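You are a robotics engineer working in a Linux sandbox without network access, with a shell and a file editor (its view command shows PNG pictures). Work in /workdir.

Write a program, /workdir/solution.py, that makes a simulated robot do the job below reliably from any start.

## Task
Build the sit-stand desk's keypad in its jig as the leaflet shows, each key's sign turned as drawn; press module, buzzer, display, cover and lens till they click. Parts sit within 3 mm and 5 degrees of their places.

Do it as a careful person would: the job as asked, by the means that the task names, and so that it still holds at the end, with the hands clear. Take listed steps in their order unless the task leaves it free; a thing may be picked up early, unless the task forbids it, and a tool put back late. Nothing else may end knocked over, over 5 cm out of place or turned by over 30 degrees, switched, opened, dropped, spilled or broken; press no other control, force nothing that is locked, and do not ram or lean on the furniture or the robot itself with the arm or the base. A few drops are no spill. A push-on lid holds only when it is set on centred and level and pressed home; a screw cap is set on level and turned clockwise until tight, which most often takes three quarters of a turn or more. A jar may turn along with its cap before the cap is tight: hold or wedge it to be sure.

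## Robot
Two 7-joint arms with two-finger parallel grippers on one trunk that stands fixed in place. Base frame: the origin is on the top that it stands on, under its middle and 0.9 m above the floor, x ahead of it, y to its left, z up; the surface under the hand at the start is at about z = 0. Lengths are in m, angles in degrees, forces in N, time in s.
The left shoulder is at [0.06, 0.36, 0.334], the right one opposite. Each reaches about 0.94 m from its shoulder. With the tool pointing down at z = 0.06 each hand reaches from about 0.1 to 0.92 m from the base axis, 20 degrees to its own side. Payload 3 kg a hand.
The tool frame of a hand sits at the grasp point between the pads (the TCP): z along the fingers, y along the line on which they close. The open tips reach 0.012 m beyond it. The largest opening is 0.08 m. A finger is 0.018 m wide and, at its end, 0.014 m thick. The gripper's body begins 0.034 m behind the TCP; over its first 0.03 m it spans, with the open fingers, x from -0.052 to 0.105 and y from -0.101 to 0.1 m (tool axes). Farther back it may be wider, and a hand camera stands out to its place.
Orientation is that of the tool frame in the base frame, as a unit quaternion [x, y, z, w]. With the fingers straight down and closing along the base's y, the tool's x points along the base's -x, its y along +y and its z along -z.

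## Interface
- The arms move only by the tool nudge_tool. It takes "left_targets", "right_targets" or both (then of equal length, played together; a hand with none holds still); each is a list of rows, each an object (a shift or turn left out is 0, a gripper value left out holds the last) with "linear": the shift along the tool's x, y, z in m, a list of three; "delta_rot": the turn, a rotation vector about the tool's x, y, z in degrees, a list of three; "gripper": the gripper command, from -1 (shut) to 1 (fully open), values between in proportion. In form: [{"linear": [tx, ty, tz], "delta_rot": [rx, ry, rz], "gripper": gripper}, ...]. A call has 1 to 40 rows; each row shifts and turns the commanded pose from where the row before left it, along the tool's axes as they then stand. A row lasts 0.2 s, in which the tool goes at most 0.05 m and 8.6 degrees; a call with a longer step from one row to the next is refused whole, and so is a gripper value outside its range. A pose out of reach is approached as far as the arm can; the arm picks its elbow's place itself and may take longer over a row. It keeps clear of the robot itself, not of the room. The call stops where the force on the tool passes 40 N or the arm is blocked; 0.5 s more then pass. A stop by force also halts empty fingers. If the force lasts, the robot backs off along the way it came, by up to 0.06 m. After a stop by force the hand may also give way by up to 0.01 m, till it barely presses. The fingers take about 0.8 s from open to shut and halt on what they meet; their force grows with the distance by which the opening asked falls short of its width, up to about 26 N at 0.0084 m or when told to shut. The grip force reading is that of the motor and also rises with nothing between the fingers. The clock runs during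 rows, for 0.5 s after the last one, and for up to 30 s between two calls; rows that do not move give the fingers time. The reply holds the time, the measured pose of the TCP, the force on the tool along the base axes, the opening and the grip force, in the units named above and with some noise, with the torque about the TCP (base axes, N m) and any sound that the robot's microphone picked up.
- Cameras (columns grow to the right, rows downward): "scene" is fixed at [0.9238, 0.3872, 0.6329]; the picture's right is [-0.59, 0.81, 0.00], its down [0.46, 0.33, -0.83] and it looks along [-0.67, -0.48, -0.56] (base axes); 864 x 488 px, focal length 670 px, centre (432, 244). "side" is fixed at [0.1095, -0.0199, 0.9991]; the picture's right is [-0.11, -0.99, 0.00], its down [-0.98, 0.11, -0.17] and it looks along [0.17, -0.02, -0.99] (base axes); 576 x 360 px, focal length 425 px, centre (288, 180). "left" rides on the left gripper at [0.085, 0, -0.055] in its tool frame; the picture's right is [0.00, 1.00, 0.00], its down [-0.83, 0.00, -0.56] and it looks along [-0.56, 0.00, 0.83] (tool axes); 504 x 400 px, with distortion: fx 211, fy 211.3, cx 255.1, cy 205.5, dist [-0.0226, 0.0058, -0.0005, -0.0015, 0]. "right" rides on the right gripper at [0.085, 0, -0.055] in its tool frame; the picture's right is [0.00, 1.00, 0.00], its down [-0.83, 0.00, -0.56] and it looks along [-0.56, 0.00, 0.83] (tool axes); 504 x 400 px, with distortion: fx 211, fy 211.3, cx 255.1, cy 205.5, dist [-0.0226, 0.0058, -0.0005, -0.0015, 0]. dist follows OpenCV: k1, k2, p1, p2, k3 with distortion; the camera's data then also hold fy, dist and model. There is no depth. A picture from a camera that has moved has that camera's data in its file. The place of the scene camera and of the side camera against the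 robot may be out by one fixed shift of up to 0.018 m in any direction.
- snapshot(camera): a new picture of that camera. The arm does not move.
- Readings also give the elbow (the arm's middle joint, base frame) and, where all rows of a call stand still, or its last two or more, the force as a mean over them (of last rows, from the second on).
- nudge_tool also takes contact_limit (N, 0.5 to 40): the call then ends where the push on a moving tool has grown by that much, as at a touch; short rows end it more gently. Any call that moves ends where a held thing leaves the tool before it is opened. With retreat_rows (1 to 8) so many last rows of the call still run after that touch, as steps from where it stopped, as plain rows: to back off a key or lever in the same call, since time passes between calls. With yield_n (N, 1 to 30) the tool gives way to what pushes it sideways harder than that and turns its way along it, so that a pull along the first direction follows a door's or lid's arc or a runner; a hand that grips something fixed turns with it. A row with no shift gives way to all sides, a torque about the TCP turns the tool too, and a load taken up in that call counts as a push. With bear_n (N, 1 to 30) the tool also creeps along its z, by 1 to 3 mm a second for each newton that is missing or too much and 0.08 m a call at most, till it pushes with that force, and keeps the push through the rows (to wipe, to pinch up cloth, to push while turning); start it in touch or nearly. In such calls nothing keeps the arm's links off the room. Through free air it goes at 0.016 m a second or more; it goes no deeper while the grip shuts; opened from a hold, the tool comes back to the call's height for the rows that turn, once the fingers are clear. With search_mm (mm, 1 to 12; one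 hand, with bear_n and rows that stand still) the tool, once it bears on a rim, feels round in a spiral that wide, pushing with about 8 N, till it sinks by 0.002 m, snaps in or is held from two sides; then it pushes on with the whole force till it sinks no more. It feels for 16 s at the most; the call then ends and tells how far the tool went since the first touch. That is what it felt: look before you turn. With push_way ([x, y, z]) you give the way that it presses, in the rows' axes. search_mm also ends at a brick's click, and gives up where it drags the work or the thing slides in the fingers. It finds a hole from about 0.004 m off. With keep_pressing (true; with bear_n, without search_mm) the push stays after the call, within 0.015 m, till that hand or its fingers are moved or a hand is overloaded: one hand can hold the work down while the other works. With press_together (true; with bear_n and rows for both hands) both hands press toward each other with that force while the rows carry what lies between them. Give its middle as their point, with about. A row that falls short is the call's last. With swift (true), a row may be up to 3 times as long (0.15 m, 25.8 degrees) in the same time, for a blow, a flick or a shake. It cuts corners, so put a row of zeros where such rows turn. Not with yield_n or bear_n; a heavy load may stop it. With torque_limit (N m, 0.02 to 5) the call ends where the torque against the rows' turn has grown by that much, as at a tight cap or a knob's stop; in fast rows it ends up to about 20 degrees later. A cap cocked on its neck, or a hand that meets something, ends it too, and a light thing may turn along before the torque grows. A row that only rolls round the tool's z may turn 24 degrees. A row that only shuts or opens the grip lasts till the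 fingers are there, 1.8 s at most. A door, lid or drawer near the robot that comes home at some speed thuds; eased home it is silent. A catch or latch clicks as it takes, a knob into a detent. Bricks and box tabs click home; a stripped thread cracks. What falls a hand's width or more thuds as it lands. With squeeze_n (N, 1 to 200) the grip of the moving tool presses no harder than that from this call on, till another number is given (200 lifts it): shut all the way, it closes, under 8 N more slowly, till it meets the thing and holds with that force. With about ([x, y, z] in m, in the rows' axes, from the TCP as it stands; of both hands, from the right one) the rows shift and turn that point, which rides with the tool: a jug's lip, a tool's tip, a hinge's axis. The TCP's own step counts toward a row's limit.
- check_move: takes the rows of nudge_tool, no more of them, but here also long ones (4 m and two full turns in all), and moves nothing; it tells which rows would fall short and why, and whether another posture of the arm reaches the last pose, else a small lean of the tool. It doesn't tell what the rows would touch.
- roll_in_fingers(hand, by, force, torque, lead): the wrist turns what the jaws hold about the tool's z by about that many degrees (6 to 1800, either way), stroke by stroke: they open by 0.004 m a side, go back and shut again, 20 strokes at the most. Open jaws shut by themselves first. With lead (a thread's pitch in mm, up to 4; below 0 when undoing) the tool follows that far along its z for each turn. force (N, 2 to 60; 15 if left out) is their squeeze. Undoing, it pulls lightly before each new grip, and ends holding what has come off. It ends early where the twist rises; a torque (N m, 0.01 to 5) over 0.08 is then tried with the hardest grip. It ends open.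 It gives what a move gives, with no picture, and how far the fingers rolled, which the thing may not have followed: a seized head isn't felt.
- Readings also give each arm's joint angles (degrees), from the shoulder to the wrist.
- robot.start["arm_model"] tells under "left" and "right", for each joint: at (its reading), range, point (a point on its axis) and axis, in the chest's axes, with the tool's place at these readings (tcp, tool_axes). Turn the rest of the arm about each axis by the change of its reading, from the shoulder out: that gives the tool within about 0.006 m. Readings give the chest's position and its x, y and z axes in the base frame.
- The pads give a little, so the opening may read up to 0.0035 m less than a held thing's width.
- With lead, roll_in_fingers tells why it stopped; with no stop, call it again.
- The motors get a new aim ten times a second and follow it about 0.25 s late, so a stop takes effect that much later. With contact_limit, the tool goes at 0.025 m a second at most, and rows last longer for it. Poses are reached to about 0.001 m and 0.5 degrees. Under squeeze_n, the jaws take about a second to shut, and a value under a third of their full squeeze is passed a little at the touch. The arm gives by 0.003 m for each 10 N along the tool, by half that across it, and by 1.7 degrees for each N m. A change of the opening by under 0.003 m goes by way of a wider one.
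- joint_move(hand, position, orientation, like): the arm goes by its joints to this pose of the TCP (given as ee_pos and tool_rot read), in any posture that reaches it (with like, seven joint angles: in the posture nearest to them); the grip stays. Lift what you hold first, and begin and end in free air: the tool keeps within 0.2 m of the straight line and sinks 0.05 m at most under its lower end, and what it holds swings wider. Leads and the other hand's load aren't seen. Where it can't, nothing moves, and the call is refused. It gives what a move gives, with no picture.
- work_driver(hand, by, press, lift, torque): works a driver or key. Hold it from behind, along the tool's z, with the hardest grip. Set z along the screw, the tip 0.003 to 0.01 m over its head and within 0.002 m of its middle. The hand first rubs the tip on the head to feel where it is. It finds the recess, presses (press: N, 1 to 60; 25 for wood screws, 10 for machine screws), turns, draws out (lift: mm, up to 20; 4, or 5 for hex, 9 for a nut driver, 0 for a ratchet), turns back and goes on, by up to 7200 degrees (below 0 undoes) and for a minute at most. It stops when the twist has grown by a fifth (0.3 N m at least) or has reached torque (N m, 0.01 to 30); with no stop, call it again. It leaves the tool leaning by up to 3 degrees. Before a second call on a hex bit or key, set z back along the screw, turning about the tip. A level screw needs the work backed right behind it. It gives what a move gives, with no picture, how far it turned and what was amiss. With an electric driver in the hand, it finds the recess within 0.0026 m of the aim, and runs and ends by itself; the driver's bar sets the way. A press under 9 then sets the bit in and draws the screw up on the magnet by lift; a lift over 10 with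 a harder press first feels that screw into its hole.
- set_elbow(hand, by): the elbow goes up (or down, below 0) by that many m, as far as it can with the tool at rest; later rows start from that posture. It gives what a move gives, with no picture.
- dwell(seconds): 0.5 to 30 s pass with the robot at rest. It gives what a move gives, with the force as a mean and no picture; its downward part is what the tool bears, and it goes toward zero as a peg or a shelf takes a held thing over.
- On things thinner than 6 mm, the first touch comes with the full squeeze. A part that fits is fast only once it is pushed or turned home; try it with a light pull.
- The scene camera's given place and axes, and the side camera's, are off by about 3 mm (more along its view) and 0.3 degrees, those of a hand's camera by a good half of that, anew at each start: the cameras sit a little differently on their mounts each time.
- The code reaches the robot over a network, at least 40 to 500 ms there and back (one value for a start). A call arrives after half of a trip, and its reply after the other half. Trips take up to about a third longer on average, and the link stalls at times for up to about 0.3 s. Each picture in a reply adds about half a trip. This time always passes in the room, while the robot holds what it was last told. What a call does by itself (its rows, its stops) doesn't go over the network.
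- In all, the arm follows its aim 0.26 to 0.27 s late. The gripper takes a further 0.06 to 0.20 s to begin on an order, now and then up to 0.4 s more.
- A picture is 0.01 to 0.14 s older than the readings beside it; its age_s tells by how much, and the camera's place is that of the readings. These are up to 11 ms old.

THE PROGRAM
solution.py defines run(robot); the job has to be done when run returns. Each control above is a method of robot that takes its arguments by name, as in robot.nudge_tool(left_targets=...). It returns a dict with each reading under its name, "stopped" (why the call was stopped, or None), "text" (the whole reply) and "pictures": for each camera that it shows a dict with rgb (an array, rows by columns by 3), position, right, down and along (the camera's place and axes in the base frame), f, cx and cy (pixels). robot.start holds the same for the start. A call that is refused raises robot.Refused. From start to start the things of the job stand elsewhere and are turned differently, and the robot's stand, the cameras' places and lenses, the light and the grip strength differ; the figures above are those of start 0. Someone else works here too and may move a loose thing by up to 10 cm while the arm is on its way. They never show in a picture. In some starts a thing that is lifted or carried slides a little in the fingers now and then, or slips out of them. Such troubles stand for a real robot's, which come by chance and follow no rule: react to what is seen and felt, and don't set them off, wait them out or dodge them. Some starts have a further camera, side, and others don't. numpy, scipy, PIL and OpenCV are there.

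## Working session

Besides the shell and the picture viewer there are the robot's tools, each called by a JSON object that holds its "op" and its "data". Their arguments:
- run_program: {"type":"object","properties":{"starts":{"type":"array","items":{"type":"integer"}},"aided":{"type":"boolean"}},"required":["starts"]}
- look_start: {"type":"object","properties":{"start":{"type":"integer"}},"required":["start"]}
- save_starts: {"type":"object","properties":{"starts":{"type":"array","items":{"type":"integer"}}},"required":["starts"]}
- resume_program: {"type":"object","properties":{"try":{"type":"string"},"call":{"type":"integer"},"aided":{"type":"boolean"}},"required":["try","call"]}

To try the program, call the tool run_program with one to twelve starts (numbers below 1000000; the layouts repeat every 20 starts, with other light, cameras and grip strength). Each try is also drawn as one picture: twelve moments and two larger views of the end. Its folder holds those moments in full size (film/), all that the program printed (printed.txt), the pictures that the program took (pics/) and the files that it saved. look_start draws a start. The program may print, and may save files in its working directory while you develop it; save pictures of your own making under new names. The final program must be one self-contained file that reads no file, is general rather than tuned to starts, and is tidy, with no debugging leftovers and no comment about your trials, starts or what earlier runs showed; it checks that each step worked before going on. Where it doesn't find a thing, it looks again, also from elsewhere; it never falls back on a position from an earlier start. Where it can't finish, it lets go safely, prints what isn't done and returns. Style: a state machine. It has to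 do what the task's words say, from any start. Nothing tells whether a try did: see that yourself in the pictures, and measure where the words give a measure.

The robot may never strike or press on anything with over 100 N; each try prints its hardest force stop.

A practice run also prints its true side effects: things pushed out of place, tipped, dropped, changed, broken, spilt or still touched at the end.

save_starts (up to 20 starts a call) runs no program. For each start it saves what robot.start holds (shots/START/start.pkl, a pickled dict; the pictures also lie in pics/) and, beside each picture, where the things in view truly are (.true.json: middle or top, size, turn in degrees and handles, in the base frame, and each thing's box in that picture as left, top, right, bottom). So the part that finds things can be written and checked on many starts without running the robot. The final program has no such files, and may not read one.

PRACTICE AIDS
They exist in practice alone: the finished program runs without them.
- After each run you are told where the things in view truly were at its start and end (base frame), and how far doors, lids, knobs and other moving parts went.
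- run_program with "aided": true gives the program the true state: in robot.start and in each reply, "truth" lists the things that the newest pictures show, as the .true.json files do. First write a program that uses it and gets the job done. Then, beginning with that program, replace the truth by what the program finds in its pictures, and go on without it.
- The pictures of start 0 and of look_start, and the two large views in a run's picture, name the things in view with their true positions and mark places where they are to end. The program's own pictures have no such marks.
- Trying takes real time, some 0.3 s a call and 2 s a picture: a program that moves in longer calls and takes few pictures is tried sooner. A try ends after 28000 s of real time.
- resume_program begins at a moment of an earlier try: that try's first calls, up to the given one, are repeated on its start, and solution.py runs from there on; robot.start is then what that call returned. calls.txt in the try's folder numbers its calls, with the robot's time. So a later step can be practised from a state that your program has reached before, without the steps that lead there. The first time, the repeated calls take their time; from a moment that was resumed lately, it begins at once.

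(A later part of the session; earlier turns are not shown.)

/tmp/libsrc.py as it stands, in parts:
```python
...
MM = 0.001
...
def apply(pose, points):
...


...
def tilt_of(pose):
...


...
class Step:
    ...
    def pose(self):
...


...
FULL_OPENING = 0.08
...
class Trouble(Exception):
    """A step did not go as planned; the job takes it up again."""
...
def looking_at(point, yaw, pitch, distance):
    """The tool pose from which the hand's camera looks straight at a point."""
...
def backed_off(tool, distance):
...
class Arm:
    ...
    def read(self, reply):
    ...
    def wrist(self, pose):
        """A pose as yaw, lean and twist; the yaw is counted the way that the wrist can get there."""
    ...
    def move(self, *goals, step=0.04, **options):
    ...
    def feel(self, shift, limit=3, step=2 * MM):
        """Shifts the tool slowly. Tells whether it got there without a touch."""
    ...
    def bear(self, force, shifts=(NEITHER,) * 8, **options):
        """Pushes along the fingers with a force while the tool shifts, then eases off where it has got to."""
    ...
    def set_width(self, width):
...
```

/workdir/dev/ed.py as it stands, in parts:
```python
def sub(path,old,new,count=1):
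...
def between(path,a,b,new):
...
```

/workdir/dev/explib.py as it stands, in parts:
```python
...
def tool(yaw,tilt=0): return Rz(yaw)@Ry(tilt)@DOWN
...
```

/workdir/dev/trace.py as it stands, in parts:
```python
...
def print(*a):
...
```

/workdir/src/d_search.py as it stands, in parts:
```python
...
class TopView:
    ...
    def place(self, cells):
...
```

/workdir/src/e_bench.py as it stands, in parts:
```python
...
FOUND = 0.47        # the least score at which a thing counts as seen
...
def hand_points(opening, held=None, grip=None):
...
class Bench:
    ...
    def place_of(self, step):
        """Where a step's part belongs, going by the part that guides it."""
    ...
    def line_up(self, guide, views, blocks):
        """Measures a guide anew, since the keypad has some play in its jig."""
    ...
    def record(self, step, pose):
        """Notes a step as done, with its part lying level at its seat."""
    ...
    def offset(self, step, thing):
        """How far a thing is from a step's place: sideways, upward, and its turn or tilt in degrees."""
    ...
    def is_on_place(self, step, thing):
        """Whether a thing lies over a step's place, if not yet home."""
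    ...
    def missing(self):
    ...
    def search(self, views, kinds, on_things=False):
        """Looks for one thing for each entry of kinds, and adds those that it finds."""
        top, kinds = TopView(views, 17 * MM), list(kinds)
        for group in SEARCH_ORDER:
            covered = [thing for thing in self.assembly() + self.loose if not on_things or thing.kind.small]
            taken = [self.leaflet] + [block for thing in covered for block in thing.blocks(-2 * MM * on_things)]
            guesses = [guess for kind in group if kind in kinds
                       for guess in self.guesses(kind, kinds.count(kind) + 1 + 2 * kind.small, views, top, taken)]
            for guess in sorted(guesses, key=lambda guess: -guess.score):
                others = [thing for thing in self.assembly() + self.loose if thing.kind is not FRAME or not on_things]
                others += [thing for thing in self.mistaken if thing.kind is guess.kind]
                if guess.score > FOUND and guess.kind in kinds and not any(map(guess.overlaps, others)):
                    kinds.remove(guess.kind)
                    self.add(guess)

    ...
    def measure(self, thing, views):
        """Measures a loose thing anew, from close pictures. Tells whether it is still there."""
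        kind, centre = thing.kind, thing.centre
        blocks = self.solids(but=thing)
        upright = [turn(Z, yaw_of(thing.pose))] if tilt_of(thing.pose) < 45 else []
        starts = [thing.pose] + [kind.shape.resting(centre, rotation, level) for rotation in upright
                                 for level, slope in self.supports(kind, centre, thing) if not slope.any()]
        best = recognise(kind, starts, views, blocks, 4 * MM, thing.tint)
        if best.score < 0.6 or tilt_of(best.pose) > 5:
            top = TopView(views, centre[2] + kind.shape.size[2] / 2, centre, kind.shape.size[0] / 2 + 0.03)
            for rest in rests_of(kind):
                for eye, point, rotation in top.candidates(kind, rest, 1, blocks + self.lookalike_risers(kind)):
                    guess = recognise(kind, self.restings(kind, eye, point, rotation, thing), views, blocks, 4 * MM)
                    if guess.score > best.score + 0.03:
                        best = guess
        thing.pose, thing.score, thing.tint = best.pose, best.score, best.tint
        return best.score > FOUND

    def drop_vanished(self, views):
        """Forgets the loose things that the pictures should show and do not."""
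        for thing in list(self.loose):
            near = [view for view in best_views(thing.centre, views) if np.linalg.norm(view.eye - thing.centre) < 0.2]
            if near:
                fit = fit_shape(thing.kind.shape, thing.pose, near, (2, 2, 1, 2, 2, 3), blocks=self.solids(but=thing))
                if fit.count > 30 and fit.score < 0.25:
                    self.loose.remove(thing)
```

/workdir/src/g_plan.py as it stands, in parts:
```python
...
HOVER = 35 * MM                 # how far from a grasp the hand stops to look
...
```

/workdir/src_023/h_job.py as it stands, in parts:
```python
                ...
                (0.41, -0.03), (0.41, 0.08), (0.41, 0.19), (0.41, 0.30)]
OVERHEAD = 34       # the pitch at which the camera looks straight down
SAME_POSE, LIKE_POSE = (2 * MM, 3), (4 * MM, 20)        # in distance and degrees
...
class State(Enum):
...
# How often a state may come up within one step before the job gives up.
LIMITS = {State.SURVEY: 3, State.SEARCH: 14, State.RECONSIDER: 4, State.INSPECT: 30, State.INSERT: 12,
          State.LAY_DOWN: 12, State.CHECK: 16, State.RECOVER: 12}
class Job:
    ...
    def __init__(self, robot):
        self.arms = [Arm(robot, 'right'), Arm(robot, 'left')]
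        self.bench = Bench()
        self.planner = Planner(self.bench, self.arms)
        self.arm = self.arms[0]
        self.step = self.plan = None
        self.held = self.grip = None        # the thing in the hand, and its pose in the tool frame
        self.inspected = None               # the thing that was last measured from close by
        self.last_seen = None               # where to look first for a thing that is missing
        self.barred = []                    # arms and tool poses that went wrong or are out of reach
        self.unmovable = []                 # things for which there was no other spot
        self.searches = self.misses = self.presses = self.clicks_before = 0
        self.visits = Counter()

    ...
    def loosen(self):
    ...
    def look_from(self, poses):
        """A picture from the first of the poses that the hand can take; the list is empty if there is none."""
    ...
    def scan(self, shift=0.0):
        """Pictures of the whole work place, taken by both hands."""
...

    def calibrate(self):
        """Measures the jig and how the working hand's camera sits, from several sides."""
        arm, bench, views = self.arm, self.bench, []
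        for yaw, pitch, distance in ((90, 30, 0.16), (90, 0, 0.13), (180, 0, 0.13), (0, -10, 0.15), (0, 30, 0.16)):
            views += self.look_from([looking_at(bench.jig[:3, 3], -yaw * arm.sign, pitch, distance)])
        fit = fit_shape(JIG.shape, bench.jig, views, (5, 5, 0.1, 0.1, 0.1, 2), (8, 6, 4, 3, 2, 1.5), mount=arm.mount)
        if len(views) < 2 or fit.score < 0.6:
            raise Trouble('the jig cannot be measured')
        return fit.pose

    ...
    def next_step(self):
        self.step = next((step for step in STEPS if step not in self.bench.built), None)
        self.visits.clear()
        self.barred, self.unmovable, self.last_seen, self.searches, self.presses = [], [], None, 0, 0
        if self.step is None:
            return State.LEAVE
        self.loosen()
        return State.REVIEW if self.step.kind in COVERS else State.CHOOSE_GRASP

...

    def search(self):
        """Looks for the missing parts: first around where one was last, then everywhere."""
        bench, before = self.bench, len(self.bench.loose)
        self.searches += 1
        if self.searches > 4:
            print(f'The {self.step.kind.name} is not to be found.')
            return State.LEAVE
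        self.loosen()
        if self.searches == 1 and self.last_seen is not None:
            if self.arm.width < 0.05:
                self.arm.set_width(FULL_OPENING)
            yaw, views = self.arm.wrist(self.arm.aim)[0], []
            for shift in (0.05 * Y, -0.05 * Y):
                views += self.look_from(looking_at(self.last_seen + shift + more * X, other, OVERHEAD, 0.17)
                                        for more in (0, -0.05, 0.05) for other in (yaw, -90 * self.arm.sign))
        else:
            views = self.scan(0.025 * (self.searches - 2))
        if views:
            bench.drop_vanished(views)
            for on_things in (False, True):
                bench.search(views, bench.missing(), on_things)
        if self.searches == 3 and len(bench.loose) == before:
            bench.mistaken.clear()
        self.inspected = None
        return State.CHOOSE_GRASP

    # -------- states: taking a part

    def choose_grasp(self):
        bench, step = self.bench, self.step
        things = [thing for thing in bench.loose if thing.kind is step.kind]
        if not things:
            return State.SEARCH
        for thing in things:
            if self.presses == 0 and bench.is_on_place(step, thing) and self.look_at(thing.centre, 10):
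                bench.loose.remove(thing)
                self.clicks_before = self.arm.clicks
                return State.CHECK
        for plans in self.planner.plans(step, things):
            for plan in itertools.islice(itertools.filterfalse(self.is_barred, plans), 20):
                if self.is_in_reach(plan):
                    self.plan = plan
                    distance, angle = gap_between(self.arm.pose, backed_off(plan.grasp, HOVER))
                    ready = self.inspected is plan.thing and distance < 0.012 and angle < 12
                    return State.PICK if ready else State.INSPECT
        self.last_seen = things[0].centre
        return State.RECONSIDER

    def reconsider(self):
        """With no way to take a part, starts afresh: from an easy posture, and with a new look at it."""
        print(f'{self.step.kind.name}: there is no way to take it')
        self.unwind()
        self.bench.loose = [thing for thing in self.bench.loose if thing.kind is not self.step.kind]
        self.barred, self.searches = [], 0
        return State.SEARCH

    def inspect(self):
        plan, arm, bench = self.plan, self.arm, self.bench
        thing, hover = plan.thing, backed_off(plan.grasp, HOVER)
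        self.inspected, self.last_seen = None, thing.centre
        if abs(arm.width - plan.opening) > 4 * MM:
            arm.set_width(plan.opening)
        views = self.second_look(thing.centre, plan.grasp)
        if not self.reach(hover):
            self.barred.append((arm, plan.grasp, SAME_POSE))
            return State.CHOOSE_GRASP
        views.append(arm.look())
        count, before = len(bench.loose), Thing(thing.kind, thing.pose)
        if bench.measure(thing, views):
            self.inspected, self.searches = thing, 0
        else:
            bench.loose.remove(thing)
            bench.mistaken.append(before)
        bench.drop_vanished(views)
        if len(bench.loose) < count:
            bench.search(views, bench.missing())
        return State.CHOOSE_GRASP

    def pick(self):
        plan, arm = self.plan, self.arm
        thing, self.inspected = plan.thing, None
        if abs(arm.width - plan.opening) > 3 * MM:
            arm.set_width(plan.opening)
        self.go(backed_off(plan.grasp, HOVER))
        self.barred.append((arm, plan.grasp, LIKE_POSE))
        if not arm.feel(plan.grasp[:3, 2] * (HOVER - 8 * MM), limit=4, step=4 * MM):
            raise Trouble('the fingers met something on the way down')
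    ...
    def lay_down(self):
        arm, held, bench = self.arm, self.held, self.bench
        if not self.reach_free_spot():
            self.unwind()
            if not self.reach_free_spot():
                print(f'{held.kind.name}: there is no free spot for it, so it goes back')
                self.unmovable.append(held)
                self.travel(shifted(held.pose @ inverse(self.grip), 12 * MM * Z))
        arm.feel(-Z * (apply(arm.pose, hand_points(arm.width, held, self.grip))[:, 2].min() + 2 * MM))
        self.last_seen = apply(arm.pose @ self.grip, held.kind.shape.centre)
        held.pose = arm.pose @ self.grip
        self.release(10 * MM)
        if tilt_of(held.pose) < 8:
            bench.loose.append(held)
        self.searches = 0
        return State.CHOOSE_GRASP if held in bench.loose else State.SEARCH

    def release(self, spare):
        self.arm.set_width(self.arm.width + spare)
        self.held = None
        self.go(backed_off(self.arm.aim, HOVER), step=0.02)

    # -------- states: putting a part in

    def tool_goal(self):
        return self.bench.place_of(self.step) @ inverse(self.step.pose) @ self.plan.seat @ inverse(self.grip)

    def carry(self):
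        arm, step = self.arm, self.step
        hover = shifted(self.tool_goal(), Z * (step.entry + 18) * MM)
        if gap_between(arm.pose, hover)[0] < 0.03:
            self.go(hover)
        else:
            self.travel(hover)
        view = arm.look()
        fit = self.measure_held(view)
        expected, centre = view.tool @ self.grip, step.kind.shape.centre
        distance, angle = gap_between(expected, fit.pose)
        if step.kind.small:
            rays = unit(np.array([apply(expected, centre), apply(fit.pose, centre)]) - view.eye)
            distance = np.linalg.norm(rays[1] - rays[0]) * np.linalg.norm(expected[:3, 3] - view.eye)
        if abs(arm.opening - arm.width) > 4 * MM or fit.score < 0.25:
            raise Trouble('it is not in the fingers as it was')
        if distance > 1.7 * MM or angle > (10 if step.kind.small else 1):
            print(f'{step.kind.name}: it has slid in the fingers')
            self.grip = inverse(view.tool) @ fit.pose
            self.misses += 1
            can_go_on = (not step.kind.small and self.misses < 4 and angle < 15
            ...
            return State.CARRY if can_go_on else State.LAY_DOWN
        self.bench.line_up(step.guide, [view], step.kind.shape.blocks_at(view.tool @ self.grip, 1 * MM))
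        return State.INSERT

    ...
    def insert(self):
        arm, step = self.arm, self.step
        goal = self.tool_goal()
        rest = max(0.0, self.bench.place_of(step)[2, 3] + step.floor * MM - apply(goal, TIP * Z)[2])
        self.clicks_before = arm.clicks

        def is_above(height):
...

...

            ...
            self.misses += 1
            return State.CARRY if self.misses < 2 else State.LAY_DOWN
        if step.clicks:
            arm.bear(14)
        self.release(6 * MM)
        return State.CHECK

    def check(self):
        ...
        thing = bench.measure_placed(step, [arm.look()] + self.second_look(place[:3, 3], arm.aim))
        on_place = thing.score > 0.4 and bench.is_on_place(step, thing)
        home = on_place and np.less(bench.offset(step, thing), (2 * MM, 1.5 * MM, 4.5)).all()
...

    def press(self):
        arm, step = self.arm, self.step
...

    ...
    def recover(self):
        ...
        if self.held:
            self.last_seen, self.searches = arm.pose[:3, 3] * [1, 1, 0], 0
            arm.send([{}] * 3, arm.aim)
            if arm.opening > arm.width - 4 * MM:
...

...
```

```bash
cd /workdir && cat > /tmp/e2.py <<'E'
exec(open('/workdir/dev/ed.py').read())
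D,E,G,H='src/d_search.py','src/e_bench.py','src/g_plan.py','src/h_job.py'
sub(E,"""                others += [thing for thing in self.mistaken if thing.kind is guess.kind]
                if guess.score > FOUND and guess.kind in kinds and not any(map(guess.overlaps, others)):
""","""                refuted = any(thing.kind is guess.kind and np.linalg.norm(thing.centre - guess.centre) < 8 * MM
                              for thing in self.mistaken)
                if guess.score > FOUND and guess.kind in kinds and not refuted and not any(map(guess.overlaps, others)):
""")
sub(E,"""        thing.pose, thing.score, thing.tint = best.pose, best.score, best.tint
        return best.score > FOUND
""","""        if best.score > FOUND:
            thing.pose, thing.score, thing.tint = best.pose, best.score, best.tint
        else:
            self.forget(thing)

    def forget(self, thing):
        self.loose.remove(thing)
        self.mistaken.append(thing)
""")
sub(E,"Measures a loose thing anew, from close pictures. Tells whether it is still there.","Measures a loose thing anew from close pictures, or forgets it if they do not show it.")
sub(E,"""                if fit.count > 30 and fit.score < 0.25:
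                    self.loose.remove(thing)""","""                if fit.count > 30 and fit.score < 0.25:
                    self.forget(thing)""")

sub(H,"State.SEARCH: 14,","State.SEARCH: 24,")
sub(H,"""        self.last_seen = None               # where to look first for a thing that is missing
""","""        self.placed = None                  # the thing that lies at the step's place and is yet to be checked
        self.astray = None                  # where a thing was last, if it has just gone missing
""")
sub(H,"""        self.searches = self.misses = self.presses = self.clicks_before = 0
""","""        self.sag = 0.0                      # how far the held thing seems to have slid toward the fingertips
        self.scans = self.misses = self.presses = self.clicks_before = 0
""")
sub(H,"self.barred, self.unmovable, self.last_seen, self.searches, self.presses = [], [], None, 0, 0","self.barred, self.unmovable, self.scans, self.presses = [], [], 0, 0")
sub(H,"""    def calibrate(self):""","""    def look_around(self, point):
        if self.arm.width < 0.05:
            self.arm.set_width(FULL_OPENING)
        yaws = self.arm.wrist(self.arm.aim)[0], -90 * self.arm.sign
        return [view for shift in (0.05 * Y, -0.05 * Y)
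                for view in self.look_from(looking_at(point + shift + more * X, yaw, OVERHEAD, 0.17)
                                           for more in (0, -0.05, 0.05) for yaw in yaws)]

    def calibrate(self):""")
between(H,"    def search(self):","    # -------- states: taking a part","""    def search(self):
        \"\"\"Looks for the missing parts: around where one went astray, or else everywhere.\"\"\"
        bench, point = self.bench, self.astray
        self.astray = self.inspected = None
        if point is None and self.scans == len(SCAN_SHIFTS):
            print(f'The {self.step.kind.name} is not to be found.')
            return State.LEAVE
        self.loosen()
        if point is None:
            self.scans += 1
            views = self.scan(SCAN_SHIFTS[self.scans - 1])
        else:
            views = self.look_around(point)
        if views:
            bench.drop_vanished(views)
            if point is None and self.scans % 2 == 0:
                bench.mistaken.clear()
            for on_things in (False, True):
                bench.search(views, bench.missing(), on_things)
        return State.CHOOSE_GRASP

""")
sub(H,"OVERHEAD = 34 ","SCAN_SHIFTS = (-0.025, 0.025, 0.05, 0.0)        # of these spots, each time that they are gone over again\nOVERHEAD = 34 ")
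sub(H,"""        if not things:
            return State.SEARCH
""","""        if not things or self.astray is not None:
            return State.SEARCH
""")
sub(H,"""                bench.loose.remove(thing)
                self.clicks_before = self.arm.clicks
""","""                self.placed, self.clicks_before = thing, self.arm.clicks
""")
sub(H,"        self.last_seen = things[0].centre\n","        self.astray = things[0].centre\n")
sub(H,"self.barred, self.searches = [], 0","self.barred, self.scans = [], 0")
sub(H,"        self.inspected, self.last_seen = None, thing.centre\n","        self.inspected = None\n")
between(H,"        count, before = len(bench.loose)","    def pick(self)","""        known = [thing, *bench.loose]
        bench.measure(thing, views)
        bench.drop_vanished(views[-1:])
        self.astray = next((other.centre for other in known if other not in bench.loose), None)
        if thing in bench.loose:
            self.inspected, self.scans = thing, 0
        return State.CHOOSE_GRASP

""")
between(H,"        arm.feel(-Z * (apply(arm.pose, hand_points(arm.width, held, self.grip))","    # -------- states: putting a part in","""        lowest = apply(arm.pose, hand_points(arm.width, held, self.grip))[:, 2].min()
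        if arm.feel(-7 * MM * Z):
            arm.feel(-Z * (lowest - 4 * MM), step=MM)
        self.release(10 * MM)
        if tilt_of(held.pose) > 8:
            bench.loose.remove(held)
            self.astray = held.centre
        return State.CHOOSE_GRASP

    def release(self, spare):
        \"\"\"Lets the held thing go, which makes it a loose thing again, and backs off as far as the arm can.\"\"\"
        arm = self.arm
        self.held.pose = arm.pose @ self.grip
        self.bench.loose.append(self.held)
        self.held = None
        arm.set_width(arm.width + spare)
        arm.move(backed_off(arm.aim, HOVER), step=0.02)

""")
sub(H,"""        self.bench.line_up(step.guide, [view], step""","""        self.sag = max(0.0, (apply(fit.pose, centre) - apply(expected, centre)) @ view.tool[:3, 2])
        self.bench.line_up(step.guide, [view], step""")
sub(H,"rest = max(0.0, self.bench.place_of(step)[2, 3]","rest = max(min(self.sag, 2 * MM), self.bench.place_of(step)[2, 3]")
sub(H,"""            return State.CARRY if self.misses < 2 else State.LAY_DOWN
        if step.clicks:
            arm.bear(14)
        self.release(6 * MM)
""","""            if self.misses < 2:
                return State.CARRY
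            self.astray = self.bench.place_of(step)[:3, 3]
            return State.LAY_DOWN
        if step.clicks:
            arm.bear(14)
        self.placed = self.held
        self.release(6 * MM)
""")
between(H,"        on_place = thing.score > 0.4","    def press(self)","""        bench.loose.remove(self.placed)
        on_place = thing.score > 0.4 and bench.is_on_place(step, thing)
        home = on_place and np.less(bench.offset(step, thing), (2 * MM, 1.5 * MM, 4.5)).all()
        if (arm.clicks > self.clicks_before or home and self.presses == 2) if step.clicks else home:
            bench.record(step, thing.pose if home else bench.place_of(step))
            return State.NEXT_STEP
        if on_place or thing.score > FOUND:
            bench.loose.append(thing)
            self.placed = thing
        else:
            self.astray = place[:3, 3]
        if on_place and self.presses < 2:
            return State.PRESS
        raise Trouble('it is not home')

""")
sub(H,"""            self.last_seen, self.searches = arm.pose[:3, 3] * [1, 1, 0], 0
            arm.send""","""            arm.send""")
sub(H,"""            self.held = None
            arm.set_width(arm.width + 6 * MM)
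        arm.move(backed_off(arm.aim, max""","""            self.held, self.astray = None, arm.pose[:3, 3] * [1, 1, 0]
            arm.set_width(arm.width + 6 * MM)
        arm.move(backed_off(arm.aim, max""")
E
python3 /tmp/e2.py && grep -n "last_seen\|searches" src/*.py; dev/mk.sh; python3 dev/q2.py 023:36,174,buzzer
```

```text
2200 solution.py
023:36,174,buzzer [array([164., 279.,  14.])]
    1 1s r buzzer[164. 279.] shift c2.5 r0.3 e0.3 cr0.0 yaw135 p-26 o25 at[ 3.2 -0.  12.2] bite4.4 lay[-26.   0.]
    1 1s r buzzer[164. 279.] shift c2.5 r0.3 e0.3 cr0.0 yaw135 p-26 o25 at[ 3.2 -0.  13. ] bite3.6 lay[-26.   0.]
        laying 357.17 18.74 26.05 13.00 22.52 150.00 0.0s
    2 11s l buzzer[164. 279.] shift c1.2 r0.2 e0.2 cr0.0 yaw-44 p54 o20 at[-8.3 -0.  11.7] bite3.6 lay[50.  4.]
    2 11s l buzzer[164. 279.] shift c1.3 r0.2 e0.2 cr0.0 yaw-62 p53 o21 at[-8.8  0.  10.6] bite3.9 lay[50.  3.]
        laying 351.82 21.84 27.95 -25.00 -43.30 150.00 0.0s
    total 11s
```

```bash
cd /workdir && python3 /tmp/t1.py 2>&1 | head -2 | sed 's/np.float64//g' | cut -c1-400
```

```text
[2.00340499e-01 1.73858409e-04 1.60000000e-02]
buzzer [185.  56.  17.] {(150, 0): [(0.0), (1.9)], (330, 0): [(0.4), (0.1)]}
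```

{"op": "run_program", "data": {"starts": [22,36,40,41,43,46,47,48,49,52,55,59], "aided": true}}

```text
start 22: the program ran to its end; ended at 929 s after 946 calls; force stops 0; side effects: none; picture: runs/024_start22/film.png
truly, at the start (base frame, m): circuit board middle [0.38, 0.235, 0.019], turned -90.0 degrees; key dome middle [0.333, 0.448, 0.005], turned 134.0 degrees; key dome middle [0.45, 0.312, 0.005], turned -81.0 degrees; key dome middle [0.149, 0.058, 0.013], turned -95.0 degrees; key dome middle [0.224, 0.349, 0.013], turned -51.0 degrees; key frame middle [0.312, 0.146, 0.013], turned -88.0 degrees; arrow keycap middle [0.433, 0.092, 0.014], turned -77.0 degrees; arrow keycap middle [0.203, -0.136, 0.016], turned -179.0 degrees; sit keycap middle [0.244, -0.158, 0.016], turned 94.0 degrees; stand keycap middle [0.302, -0.054, 0.016], turned -180.0 degrees; radio module middle [0.271, 0.401, 0.013], turned 32.0 degrees; buzzer middle [0.292, 0.285, 0.013], turned 61.0 degrees; height display middle [0.313, 0.337, 0.013], turned 129.0 degrees; keypad cover middle [0.376, -0.137, 0.015], turned -82.0 degrees; display lens middle [0.29, -0.162, 0.019], turned -90.0 degrees; sponge middle [0.38, 0.56, 0.016]
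truly, at the end (base frame, m): circuit board middle [0.201, 0.101, 0.017], turned -90.0 degrees; key dome middle [0.201, 0.123, 0.021], turned 175.0 degrees; key frame middle [0.2, 0.072, 0.021], turned -90.0 degrees; arrow keycap middle [0.201, 0.089, 0.03], turned 90.0 degrees; arrow keycap middle [0.201, 0.123, 0.03], turned -90.0 degrees; sit keycap middle [0.2, 0.055, 0.03], turned -90.0 degrees; stand keycap middle [0.2, 0.021, 0.03], turned -90.0 degrees; radio module middle [0.186, 0.19, 0.021], turned 90.0 degrees; buzzer middle [0.186, 0.158, 0.021], turned 56.0 degrees; height display middle [0.211, 0.169, 0.021], turned -90.0 degrees; keypad cover middle [0.2, 0.101, 0.023], turned -90.0 degrees; display lens middle [0.211, 0.169, 0.031], turned -90.0 degrees; sponge middle [0.38, 0.56, 0.016]; blue microfibre cloth middle [0.559, -0.4, 0.009]; spray bottle middle [0.654, 0.444, 0.135], turned 102.0 degrees; spray bottle trigger middle [0.662, 0.408, 0.225], turned to -0.0 degrees (shut 0.0, open 20.0)
truly, parts that move: spray bottle trigger turns from 0 (shut) to 20 (open) degrees: -0 at the start, -0 to -0 on the way, -0 at the end
The keypad is built.

start 36: the program ran to its end; ended at 806 s after 856 calls; force stops 0; side effects: none; picture: runs/024_start36/film.png
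truly, at the start (base frame, m): circuit board middle [0.38, 0.135, 0.019], turned -90.0 degrees; key dome middle [0.312, 0.203, 0.013], turned -121.0 degrees; key dome middle [0.438, 0.029, 0.008], turned -86.0 degrees; key dome middle [0.307, 0.115, 0.013], turned -152.0 degrees; key dome middle [0.203, 0.268, 0.013], turned 81.0 degrees; key frame middle [0.29, -0.048, 0.013], turned 114.0 degrees; arrow keycap middle [0.291, -0.207, 0.016], turned -172.0 degrees; arrow keycap middle [0.304, -0.325, 0.013], turned 30.0 degrees; sit keycap middle [0.332, -0.268, 0.016], turned 74.0 degrees; stand keycap middle [0.247, -0.287, 0.016], turned 11.0 degrees; radio module middle [0.183, 0.172, 0.013], turned -99.0 degrees; buzzer middle [0.164, 0.279, 0.013], turned 177.0 degrees; height display middle [0.311, 0.304, 0.013], turned 172.0 degrees; keypad cover middle [0.38, -0.135, 0.015], turned -90.0 degrees; display lens middle [0.29, -0.262, 0.019], turned -90.0 degrees; spray bottle trigger middle [0.664, 0.302, 0.225], turned to -0.0 degrees (shut 0.0, open 20.0)
truly, at the end (base frame, m): circuit board middle [0.201, 0.0, 0.017], turned -90.0 degrees; key dome middle [0.201, -0.012, 0.021], turned -121.0 degrees; key dome middle [0.201, -0.079, 0.021], turned -40.0 degrees; key dome middle [0.201, 0.022, 0.021], turned 132.0 degrees; key dome middle [0.201, -0.046, 0.021], turned 51.0 degrees; key frame middle [0.201, -0.029, 0.021], turned 90.0 degrees; arrow keycap middle [0.201, 0.023, 0.03], turned -90.0 degrees; arrow keycap middle [0.304, -0.325, 0.013], turned 30.0 degrees; sit keycap middle [0.332, -0.268, 0.016], turned 74.0 degrees; stand keycap middle [0.247, -0.287, 0.016], turned 11.0 degrees; radio module middle [0.186, 0.089, 0.021], turned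 -90.0 degrees; buzzer middle [0.186, 0.057, 0.021], turned 116.0 degrees; height display middle [0.211, 0.068, 0.021], turned -90.0 degrees; keypad cover middle [0.38, -0.135, 0.015], turned -90.0 degrees; display lens middle [0.29, -0.262, 0.019], turned -90.0 degrees; sponge middle [0.38, 0.46, 0.016]
truly, parts that move: spray bottle trigger turns from 0 (shut) to 20 (open) degrees: -0 at the start, -0 to -0 on the way, -0 at the end
The arrow key is not to be found.
Not done: arrow key, sit key, stand key, cover, lens

start 40: the program ran to its end; ended at 1118 s after 780 calls; force stops 0; side effects: none; picture: runs/024_start40/film.png
truly, at the start (base frame, m): circuit board middle [0.43, 0.085, 0.019], turned -90.0 degrees; key dome middle [0.428, -0.05, 0.013], turned -112.0 degrees; key dome middle [0.367, 0.257, 0.013], turned 53.0 degrees; key dome middle [0.262, 0.181, 0.013], turned 91.0 degrees; key dome middle [0.305, 0.059, 0.013], turned -161.0 degrees; key frame middle [0.214, 0.258, 0.013], turned -15.0 degrees; arrow keycap middle [0.327, -0.077, 0.016], turned -171.0 degrees; arrow keycap middle [0.2, -0.346, 0.016], turned -29.0 degrees; sit keycap middle [0.341, -0.143, 0.016], turned 82.0 degrees; stand keycap middle [0.358, -0.005, 0.016], turned 141.0 degrees; radio module middle [0.336, 0.106, 0.013], turned -151.0 degrees; buzzer middle [0.368, 0.151, 0.013], turned -95.0 degrees; height display middle [0.284, 0.107, 0.013], turned -11.0 degrees; keypad cover middle [0.453, -0.18, 0.015], turned 87.0 degrees; display lens middle [0.34, -0.312, 0.019], turned -90.0 degrees; spray bottle trigger middle [0.689, 0.221, 0.225], turned to -0.0 degrees (shut 0.0, open 20.0)
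truly, at the end (base frame, m): circuit board middle [0.251, -0.05, 0.017], turned -90.0 degrees; key dome middle [0.251, -0.061, 0.021], turned -113.0 degrees; key dome middle [0.25, -0.095, 0.021], turned -37.0 degrees; key dome middle [0.25, -0.13, 0.021], turned 137.0 degrees; key dome middle [0.251, -0.028, 0.021], turned 124.0 degrees; key frame middle [0.25, -0.078, 0.021], turned -91.0 degrees; arrow keycap middle [0.251, -0.027, 0.03], turned -91.0 degrees; arrow keycap middle [0.251, -0.061, 0.03], turned 89.0 degrees; sit keycap middle [0.25, -0.095, 0.03], turned -91.0 degrees; stand keycap middle [0.249, -0.129, 0.03], turned -91.0 degrees; radio module middle [0.236, 0.039, 0.021], turned -90.0 degrees; height display middle [0.261, 0.018, 0.021], turned 90.0 degrees; keypad cover middle [0.25, -0.049, 0.023], turned -91.0 degrees; display lens middle [0.261, 0.019, 0.031], turned -91.0 degrees; sponge middle [0.43, 0.41, 0.016]; blue microfibre cloth middle [0.609, -0.55, 0.009]
truly, parts that move: spray bottle trigger turns from 0 (shut) to 20 (open) degrees: -0 at the start, -0 to -0 on the way, -0 at the end
The keypad is built.

start 41: the program ran to its end; ended at 892 s after 872 calls; force stops 0; side effects: none; picture: runs/024_start41/film.png
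truly, at the start (base frame, m): circuit board middle [0.43, 0.185, 0.019], turned -90.0 degrees; key dome middle [0.239, 0.281, 0.013], turned 90.0 degrees; key dome middle [0.389, 0.057, 0.013], turned -119.0 degrees; key dome middle [0.374, 0.006, 0.013], turned -109.0 degrees; key dome middle [0.337, 0.246, 0.013], turned 18.0 degrees; key frame middle [0.245, 0.359, 0.013], turned -174.0 degrees; arrow keycap middle [0.353, -0.052, 0.016], turned -42.0 degrees; arrow keycap middle [0.265, -0.31, 0.008], turned -172.0 degrees; sit keycap middle [0.428, 0.052, 0.016], turned -103.0 degrees; stand keycap middle [0.371, -0.112, 0.016], turned 26.0 degrees; radio module middle [0.339, 0.107, 0.013], turned 54.0 degrees; buzzer middle [0.325, 0.045, 0.013], turned 61.0 degrees; height display middle [0.29, -0.084, 0.013], turned -5.0 degrees; keypad cover middle [0.43, -0.085, 0.015], turned -90.0 degrees; display lens middle [0.34, -0.212, 0.019], turned -90.0 degrees; spray bottle trigger middle [0.73, 0.375, 0.225], turned to -0.0 degrees (shut 0.0, open 20.0)
truly, at the end (base frame, m): circuit board middle [0.251, 0.05, 0.017], turned -90.0 degrees; key dome middle [0.251, -0.029, 0.021], turned 76.0 degrees; key dome middle [0.251, 0.038, 0.021], turned -164.0 degrees; key dome middle [0.252, 0.072, 0.021], turned -169.0 degrees; key dome middle [0.251, 0.004, 0.021], turned 7.0 degrees; key frame middle [0.251, 0.022, 0.021], turned 90.0 degrees; arrow keycap middle [0.251, 0.039, 0.03], turned 90.0 degrees; arrow keycap middle [0.251, 0.072, 0.03], turned -90.0 degrees; sit keycap middle [0.251, 0.005, 0.03], turned -91.0 degrees; stand keycap middle [0.25, -0.03, 0.03], turned -91.0 degrees; radio module middle [0.237, 0.14, 0.021], turned 91.0 degrees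; height display middle [0.261, 0.118, 0.021], turned 90.0 degrees; keypad cover middle [0.251, 0.05, 0.023], turned -91.0 degrees; display lens middle [0.261, 0.118, 0.031], turned -91.0 degrees; sponge middle [0.43, 0.51, 0.016]; blue microfibre cloth middle [0.609, -0.45, 0.009]
truly, parts that move: spray bottle trigger turns from 0 (shut) to 20 (open) degrees: -0 at the start, -0 to -0 on the way, -0 at the end
The right arm keeps its posture: it found no way there; nothing moved
The keypad is built.

start 43: the program ran to its end; ended at 932 s after 797 calls; force stops 0; side effects: none; picture: runs/024_start43/film.png
truly, at the start (base frame, m): circuit board middle [0.43, 0.185, 0.019], turned -90.0 degrees; key dome middle [0.316, 0.346, 0.013], turned 17.0 degrees; key dome middle [0.198, 0.29, 0.013], turned 20.0 degrees; key dome middle [0.358, 0.322, 0.013], turned -6.0 degrees; key dome middle [0.216, 0.203, 0.013], turned -14.0 degrees; key frame middle [0.331, 0.059, 0.013], turned -84.0 degrees; arrow keycap middle [0.359, -0.063, 0.016], turned 19.0 degrees; arrow keycap middle [0.243, -0.186, 0.016], turned -34.0 degrees; sit keycap middle [0.357, -0.156, 0.016], turned 152.0 degrees; stand keycap middle [0.38, -0.301, 0.008], turned 65.0 degrees; radio module middle [0.39, 0.328, 0.013], turned 58.0 degrees; buzzer middle [0.271, 0.321, 0.013], turned -55.0 degrees; height display middle [0.281, 0.191, 0.013], turned 37.0 degrees; keypad cover middle [0.43, -0.085, 0.015], turned -90.0 degrees; display lens middle [0.34, -0.212, 0.019], turned -90.0 degrees; spray bottle trigger middle [0.699, 0.339, 0.225], turned to -0.0 degrees (shut 0.0, open 20.0)
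truly, at the end (base frame, m): circuit board middle [0.251, 0.051, 0.017], turned -90.0 degrees; key dome middle [0.251, 0.005, 0.021], turned 62.0 degrees; key dome middle [0.251, -0.029, 0.021], turned -25.0 degrees; key dome middle [0.251, 0.038, 0.021], turned -97.0 degrees; key dome middle [0.251, 0.073, 0.021], turned -89.0 degrees; key frame middle [0.251, 0.022, 0.021], turned -89.0 degrees; arrow keycap middle [0.25, 0.073, 0.03], turned -89.0 degrees; arrow keycap middle [0.25, 0.039, 0.03], turned 91.0 degrees; sit keycap middle [0.251, 0.005, 0.03], turned -89.0 degrees; stand keycap middle [0.251, -0.029, 0.03], turned -89.0 degrees; radio module middle [0.236, 0.14, 0.021], turned 90.0 degrees; buzzer middle [0.236, 0.108, 0.021], turned -55.0 degrees; height display middle [0.261, 0.119, 0.021], turned 90.0 degrees; keypad cover middle [0.251, 0.051, 0.023], turned -89.0 degrees; display lens middle [0.26, 0.119, 0.031], turned -89.0 degrees; sponge middle [0.43, 0.51, 0.016]
truly, parts that move: spray bottle trigger turns from 0 (shut) to 20 (open) degrees: -0 at the start, -0 to -0 on the way, -0 at the end
The keypad is built.

start 46: the program ran to its end; ended at 857 s after 703 calls; force stops 1, the hardest at 40 N; side effects: none; picture: runs/024_start46/film.png
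truly, at the start (base frame, m): circuit board middle [0.43, 0.085, 0.019], turned -90.0 degrees; key dome middle [0.205, 0.174, 0.013], turned 43.0 degrees; key dome middle [0.342, 0.33, 0.005], turned 96.0 degrees; key dome middle [0.383, 0.205, 0.013], turned 71.0 degrees; key dome middle [0.304, 0.227, 0.013], turned 160.0 degrees; key frame middle [0.355, 0.036, 0.013], turned -85.0 degrees; arrow keycap middle [0.432, -0.338, 0.016], turned 27.0 degrees; arrow keycap middle [0.295, -0.285, 0.016], turned 97.0 degrees; sit keycap middle [0.331, -0.201, 0.016], turned -117.0 degrees; stand keycap middle [0.348, -0.439, 0.008], turned 126.0 degrees; radio module middle [0.375, -0.141, 0.013], turned 121.0 degrees; buzzer middle [0.484, 0.109, 0.005], turned 85.0 degrees; height display middle [0.201, 0.246, 0.013], turned -120.0 degrees; keypad cover middle [0.43, -0.185, 0.015], turned -90.0 degrees; display lens middle [0.34, -0.312, 0.019], turned -90.0 degrees; spray bottle trigger middle [0.671, 0.258, 0.225], turned to -0.0 degrees (shut 0.0, open 20.0)
truly, at the end (base frame, m): circuit board middle [0.251, -0.051, 0.017], turned -90.0 degrees; key dome middle [0.251, -0.028, 0.021], turned -33.0 degrees; key dome middle [0.251, -0.131, 0.021], turned 97.0 degrees; key dome middle [0.251, -0.097, 0.021], turned -23.0 degrees; key dome middle [0.25, -0.063, 0.021], turned -174.0 degrees; key frame middle [0.25, -0.079, 0.021], turned -90.0 degrees; arrow keycap middle [0.25, -0.028, 0.03], turned -90.0 degrees; arrow keycap middle [0.25, -0.062, 0.03], turned 90.0 degrees; sit keycap middle [0.25, -0.096, 0.03], turned -90.0 degrees; stand keycap middle [0.25, -0.13, 0.03], turned -91.0 degrees; buzzer middle [0.236, 0.006, 0.021], turned -6.0 degrees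; height display middle [0.261, 0.017, 0.021], turned -90.0 degrees; keypad cover middle [0.251, -0.05, 0.023], turned -90.0 degrees; display lens middle [0.261, 0.018, 0.031], turned -91.0 degrees; sponge middle [0.43, 0.41, 0.016]; blue microfibre cloth middle [0.609, -0.55, 0.009]
truly, parts that move: spray bottle trigger turns from 0 (shut) to 20 (open) degrees: -0 at the start, -0 to -0 on the way, -0 at the end
The keypad is built.

start 47: the program ran to its end; ended at 1007 s after 892 calls; force stops 1, the hardest at 42 N; side effects: none; picture: runs/024_start47/film.png
truly, at the start (base frame, m): circuit board middle [0.43, 0.185, 0.019], turned -90.0 degrees; key dome middle [0.3, 0.326, 0.013], turned -1.0 degrees; key dome middle [0.23, 0.3, 0.013], turned 38.0 degrees; key dome middle [0.335, -0.039, 0.013], turned -34.0 degrees; key dome middle [0.186, 0.233, 0.008], turned 90.0 degrees; key frame middle [0.354, 0.171, 0.013], turned -90.0 degrees; arrow keycap middle [0.252, -0.313, 0.008], turned 136.0 degrees; arrow keycap middle [0.216, -0.266, 0.015], turned 161.0 degrees; sit keycap middle [0.26, -0.195, 0.016], turned 103.0 degrees; stand keycap middle [0.365, -0.123, 0.016], turned -40.0 degrees; radio module middle [0.267, 0.351, 0.013], turned 152.0 degrees; buzzer middle [0.355, 0.293, 0.013], turned 45.0 degrees; height display middle [0.339, 0.378, 0.009], turned 19.0 degrees; keypad cover middle [0.43, -0.085, 0.015], turned -90.0 degrees; display lens middle [0.34, -0.212, 0.019], turned -90.0 degrees; spray bottle trigger middle [0.707, 0.34, 0.225], turned to -0.0 degrees (shut 0.0, open 20.0)
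truly, at the end (base frame, m): circuit board middle [0.25, 0.05, 0.017], turned -90.0 degrees; key dome middle [0.25, 0.039, 0.021], turned 29.0 degrees; key dome middle [0.25, 0.004, 0.021], turned 7.0 degrees; key dome middle [0.251, 0.073, 0.021], turned 10.0 degrees; key dome middle [0.249, -0.03, 0.021], turned -146.0 degrees; key frame middle [0.25, 0.022, 0.021], turned -91.0 degrees; arrow keycap middle [0.251, 0.073, 0.03], turned -91.0 degrees; arrow keycap middle [0.251, 0.039, 0.03], turned 89.0 degrees; sit keycap middle [0.25, 0.005, 0.03], turned -92.0 degrees; stand keycap middle [0.249, -0.03, 0.03], turned -91.0 degrees; radio module middle [0.237, 0.14, 0.021], turned 89.0 degrees; height display middle [0.261, 0.118, 0.021], turned -90.0 degrees; keypad cover middle [0.251, 0.051, 0.023], turned -92.0 degrees; display lens middle [0.264, 0.118, 0.031], turned -92.0 degrees; sponge middle [0.43, 0.51, 0.016]; blue microfibre cloth middle [0.609, -0.45, 0.009]
truly, parts that move: spray bottle trigger turns from 0 (shut) to 20 (open) degrees: -0 at the start, -0 to -0 on the way, -0 at the end
key dome: the fingers met something on the way down
key dome: the fingers met something on the way down
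The keypad is built.

start 48: the program ran to its end; ended at 1005 s after 818 calls; force stops 0; side effects: none; picture: runs/024_start48/film.png
truly, at the start (base frame, m): circuit board middle [0.43, 0.085, 0.019], turned -90.0 degrees; key dome middle [0.457, 0.213, 0.013], turned -174.0 degrees; key dome middle [0.199, -0.063, 0.013], turned 103.0 degrees; key dome middle [0.305, -0.185, 0.013], turned -25.0 degrees; key dome middle [0.348, 0.23, 0.013], turned -56.0 degrees; key frame middle [0.34, -0.015, 0.013], turned -90.0 degrees; arrow keycap middle [0.394, -0.318, 0.016], turned -75.0 degrees; arrow keycap middle [0.229, -0.191, 0.016], turned -102.0 degrees; sit keycap middle [0.314, -0.143, 0.016], turned 27.0 degrees; stand keycap middle [0.214, -0.234, 0.016], turned -90.0 degrees; radio module middle [0.362, -0.151, 0.013], turned 16.0 degrees; buzzer middle [0.196, 0.177, 0.013], turned 38.0 degrees; height display middle [0.298, 0.275, 0.01], turned 55.0 degrees; keypad cover middle [0.422, -0.147, 0.015], turned 93.0 degrees; display lens middle [0.34, -0.312, 0.019], turned -90.0 degrees; spray bottle trigger middle [0.741, 0.254, 0.225], turned to -0.0 degrees (shut 0.0, open 20.0)
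truly, at the end (base frame, m): circuit board middle [0.25, -0.051, 0.017], turned -90.0 degrees; key dome middle [0.249, -0.096, 0.021], turned 96.0 degrees; key dome middle [0.25, -0.029, 0.021], turned 12.0 degrees; key dome middle [0.25, -0.063, 0.021], turned -26.0 degrees; key dome middle [0.25, -0.131, 0.021], turned -23.0 degrees; key frame middle [0.25, -0.08, 0.021], turned -90.0 degrees; arrow keycap middle [0.25, -0.029, 0.03], turned -90.0 degrees; arrow keycap middle [0.25, -0.063, 0.03], turned 90.0 degrees; sit keycap middle [0.25, -0.097, 0.03], turned -90.0 degrees; stand keycap middle [0.25, -0.131, 0.03], turned -90.0 degrees; radio module middle [0.236, 0.038, 0.021], turned 90.0 degrees; height display middle [0.26, 0.017, 0.021], turned 90.0 degrees; keypad cover middle [0.25, -0.051, 0.023], turned -90.0 degrees; display lens middle [0.26, 0.017, 0.031], turned -90.0 degrees; sponge middle [0.43, 0.41, 0.016]; blue microfibre cloth middle [0.609, -0.55, 0.009]
truly, parts that move: spray bottle trigger turns from 0 (shut) to 20 (open) degrees: -0 at the start, -0 to -0 on the way, -0 at the end
The keypad is built.

start 49: the program ran to its end; ended at 1008 s after 805 calls; force stops 0; side effects: none; picture: runs/024_start49/film.png
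truly, at the start (base frame, m): circuit board middle [0.43, 0.185, 0.019], turned -90.0 degrees; key dome middle [0.255, 0.424, 0.005], turned 177.0 degrees; key dome middle [0.236, 0.326, 0.013], turned 95.0 degrees; key dome middle [0.263, 0.245, 0.013], turned -157.0 degrees; key dome middle [0.316, 0.213, 0.013], turned 83.0 degrees; key frame middle [0.34, 0.085, 0.013], turned -90.0 degrees; arrow keycap middle [0.26, -0.368, 0.008], turned 107.0 degrees; arrow keycap middle [0.234, -0.236, 0.016], turned 12.0 degrees; sit keycap middle [0.315, -0.026, 0.016], turned 101.0 degrees; stand keycap middle [0.28, -0.211, 0.016], turned 26.0 degrees; radio module middle [0.391, 0.322, 0.013], turned -148.0 degrees; buzzer middle [0.502, 0.267, 0.005], turned 118.0 degrees; height display middle [0.339, 0.353, 0.013], turned -133.0 degrees; keypad cover middle [0.43, -0.085, 0.015], turned -90.0 degrees; display lens middle [0.34, -0.212, 0.019], turned -90.0 degrees; spray bottle trigger middle [0.693, 0.392, 0.225], turned to -0.0 degrees (shut 0.0, open 20.0)
truly, at the end (base frame, m): circuit board middle [0.251, 0.05, 0.017], turned -90.0 degrees; key dome middle [0.25, -0.03, 0.021], turned 58.0 degrees; key dome middle [0.25, 0.005, 0.021], turned 50.0 degrees; key dome middle [0.251, 0.038, 0.021], turned -157.0 degrees; key dome middle [0.251, 0.072, 0.021], turned 7.0 degrees; key frame middle [0.251, 0.022, 0.021], turned -90.0 degrees; arrow keycap middle [0.251, 0.039, 0.03], turned 90.0 degrees; arrow keycap middle [0.251, 0.073, 0.03], turned -91.0 degrees; sit keycap middle [0.251, 0.005, 0.03], turned -91.0 degrees; stand keycap middle [0.25, -0.029, 0.03], turned -90.0 degrees; radio module middle [0.236, 0.139, 0.021], turned -91.0 degrees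; height display middle [0.261, 0.118, 0.021], turned -90.0 degrees; keypad cover middle [0.25, 0.05, 0.023], turned -91.0 degrees; display lens middle [0.261, 0.118, 0.032], turned -91.0 degrees; blue microfibre cloth middle [0.609, -0.45, 0.009]; spray bottle middle [0.676, 0.424, 0.135], turned 118.0 degrees
truly, parts that move: spray bottle trigger turns from 0 (shut) to 20 (open) degrees: -0 at the start, -0 to -0 on the way, -0 at the end
The keypad is built.

start 52: the program ran to its end; ended at 1027 s after 772 calls; force stops 0; side effects: none; picture: runs/024_start52/film.png
truly, at the start (base frame, m): circuit board middle [0.43, 0.085, 0.019], turned -90.0 degrees; key dome middle [0.33, 0.23, 0.013], turned 30.0 degrees; key dome middle [0.417, 0.219, 0.013], turned -25.0 degrees; key dome middle [0.259, 0.237, 0.013], turned 26.0 degrees; key dome middle [0.196, 0.14, 0.013], turned -117.0 degrees; key frame middle [0.338, -0.075, 0.013], turned -96.0 degrees; arrow keycap middle [0.27, -0.32, 0.016], turned -93.0 degrees; arrow keycap middle [0.405, -0.05, 0.016], turned -92.0 degrees; sit keycap middle [0.353, -0.246, 0.016], turned -176.0 degrees; stand keycap middle [0.371, -0.175, 0.016], turned 32.0 degrees; radio module middle [0.313, 0.266, 0.005], turned -179.0 degrees; buzzer middle [0.483, -0.013, 0.005], turned -75.0 degrees; height display middle [0.337, 0.046, 0.013], turned -49.0 degrees; keypad cover middle [0.448, -0.255, 0.015], turned -91.0 degrees; display lens middle [0.34, -0.312, 0.019], turned -90.0 degrees; spray bottle trigger middle [0.723, 0.271, 0.225], turned to -0.0 degrees (shut 0.0, open 20.0)
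truly, at the end (base frame, m): circuit board middle [0.25, -0.051, 0.017], turned -90.0 degrees; key dome middle [0.25, -0.131, 0.021], turned -47.0 degrees; key dome middle [0.25, -0.03, 0.021], turned 5.0 degrees; key dome middle [0.251, -0.097, 0.021], turned 27.0 degrees; key dome middle [0.25, -0.063, 0.021], turned -88.0 degrees; key frame middle [0.25, -0.08, 0.021], turned -90.0 degrees; arrow keycap middle [0.25, -0.063, 0.03], turned 90.0 degrees; arrow keycap middle [0.25, -0.029, 0.03], turned -90.0 degrees; sit keycap middle [0.25, -0.097, 0.03], turned -90.0 degrees; stand keycap middle [0.25, -0.131, 0.03], turned -90.0 degrees; radio module middle [0.236, 0.038, 0.021], turned 90.0 degrees; height display middle [0.26, 0.017, 0.021], turned -90.0 degrees; keypad cover middle [0.251, -0.051, 0.023], turned -90.0 degrees; display lens middle [0.26, 0.017, 0.031], turned -90.0 degrees; sponge middle [0.43, 0.41, 0.016]; blue microfibre cloth middle [0.609, -0.55, 0.009]
truly, parts that move: spray bottle trigger turns from 0 (shut) to 20 (open) degrees: -0 at the start, -0 to -0 on the way, -0 at the end
sit key: stopped in row 8 (left hand): the arm was blocked (arm near the robot's body); the commanded pose is 
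The keypad is built.

start 55: the program ran to its end; ended at 1064 s after 771 calls; force stops 0; side effects: none; picture: runs/024_start55/film.png
truly, at the start (base frame, m): circuit board middle [0.43, 0.085, 0.019], turned -90.0 degrees; key dome middle [0.21, 0.203, 0.013], turned 146.0 degrees; key dome middle [0.293, 0.102, 0.013], turned -85.0 degrees; key dome middle [0.247, -0.183, 0.013], turned -77.0 degrees; key dome middle [0.271, 0.232, 0.013], turned -113.0 degrees; key frame middle [0.34, -0.015, 0.013], turned -90.0 degrees; arrow keycap middle [0.189, -0.205, 0.014], turned 96.0 degrees; arrow keycap middle [0.31, -0.111, 0.016], turned -94.0 degrees; sit keycap middle [0.273, -0.32, 0.016], turned -75.0 degrees; stand keycap middle [0.329, -0.163, 0.016], turned -23.0 degrees; radio module middle [0.364, 0.255, 0.013], turned -112.0 degrees; buzzer middle [0.485, -0.039, 0.005], turned -45.0 degrees; height display middle [0.263, 0.325, 0.005], turned -11.0 degrees; keypad cover middle [0.43, -0.185, 0.015], turned -90.0 degrees; display lens middle [0.34, -0.312, 0.019], turned -90.0 degrees; spray bottle trigger middle [0.716, 0.231, 0.225], turned to -0.0 degrees (shut 0.0, open 20.0)
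truly, at the end (base frame, m): circuit board middle [0.251, -0.05, 0.017], turned -90.0 degrees; key dome middle [0.251, -0.062, 0.021], turned 145.0 degrees; key dome middle [0.25, -0.029, 0.021], turned -39.0 degrees; key dome middle [0.251, -0.13, 0.021], turned -93.0 degrees; key dome middle [0.251, -0.096, 0.021], turned -102.0 degrees; key frame middle [0.251, -0.079, 0.021], turned -90.0 degrees; arrow keycap middle [0.25, -0.062, 0.03], turned 90.0 degrees; arrow keycap middle [0.25, -0.028, 0.03], turned -90.0 degrees; sit keycap middle [0.251, -0.096, 0.03], turned -90.0 degrees; stand keycap middle [0.251, -0.13, 0.03], turned -90.0 degrees; radio module middle [0.236, 0.039, 0.021], turned -90.0 degrees; height display middle [0.261, 0.018, 0.021], turned 90.0 degrees; keypad cover middle [0.251, -0.05, 0.023], turned -90.0 degrees; display lens middle [0.26, 0.018, 0.032], turned -90.0 degrees; sponge middle [0.43, 0.41, 0.016]; blue microfibre cloth middle [0.609, -0.55, 0.009]
truly, parts that move: spray bottle trigger turns from 0 (shut) to 20 (open) degrees: -0 at the start, -0 to -0 on the way, -0 at the end
The right arm keeps its posture: it found no way there; nothing moved
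cover: it has slid in the fingers
The keypad is built.

start 59: the program ran to its end; ended at 803 s after 761 calls; force stops 0; side effects: none; picture: runs/024_start59/film.png
truly, at the start (base frame, m): circuit board middle [0.43, 0.185, 0.019], turned -90.0 degrees; key dome middle [0.485, 0.179, 0.005], turned 150.0 degrees; key dome middle [0.337, 0.37, 0.005], turned 180.0 degrees; key dome middle [0.315, -0.045, 0.013], turned 170.0 degrees; key dome middle [0.294, 0.183, 0.013], turned 8.0 degrees; key frame middle [0.34, 0.085, 0.013], turned -90.0 degrees; arrow keycap middle [0.228, -0.242, 0.016], turned -56.0 degrees; arrow keycap middle [0.337, -0.084, 0.016], turned -79.0 degrees; sit keycap middle [0.202, -0.12, 0.016], turned -5.0 degrees; stand keycap middle [0.284, -0.1, 0.016], turned 119.0 degrees; radio module middle [0.291, 0.255, 0.013], turned 126.0 degrees; buzzer middle [0.371, 0.286, 0.013], turned 24.0 degrees; height display middle [0.365, 0.226, 0.013], turned 167.0 degrees; keypad cover middle [0.43, -0.085, 0.015], turned -90.0 degrees; display lens middle [0.34, -0.212, 0.019], turned -90.0 degrees; spray bottle trigger middle [0.69, 0.33, 0.225], turned to -0.0 degrees (shut 0.0, open 20.0)
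truly, at the end (base frame, m): circuit board middle [0.25, 0.05, 0.017], turned -90.0 degrees; key dome middle [0.251, 0.037, 0.021], turned 59.0 degrees; key dome middle [0.25, -0.031, 0.021], turned 178.0 degrees; key dome middle [0.25, 0.071, 0.021], turned -130.0 degrees; key dome middle [0.25, 0.004, 0.021], turned 9.0 degrees; key frame middle [0.25, 0.021, 0.021], turned -91.0 degrees; arrow keycap middle [0.251, 0.038, 0.03], turned 89.0 degrees; arrow keycap middle [0.251, 0.072, 0.03], turned -91.0 degrees; sit keycap middle [0.25, 0.004, 0.03], turned -91.0 degrees; stand keycap middle [0.25, -0.03, 0.03], turned -91.0 degrees; radio module middle [0.236, 0.139, 0.021], turned 90.0 degrees; height display middle [0.261, 0.118, 0.021], turned 90.0 degrees; keypad cover middle [0.25, 0.05, 0.023], turned -91.0 degrees; display lens middle [0.261, 0.118, 0.031], turned -91.0 degrees; sponge middle [0.43, 0.51, 0.016]; blue microfibre cloth middle [0.609, -0.45, 0.009]
truly, parts that move: spray bottle trigger turns from 0 (shut) to 20 (open) degrees: -0 at the start, -0 to -0 on the way, -0 at the end
The keypad is built.
```

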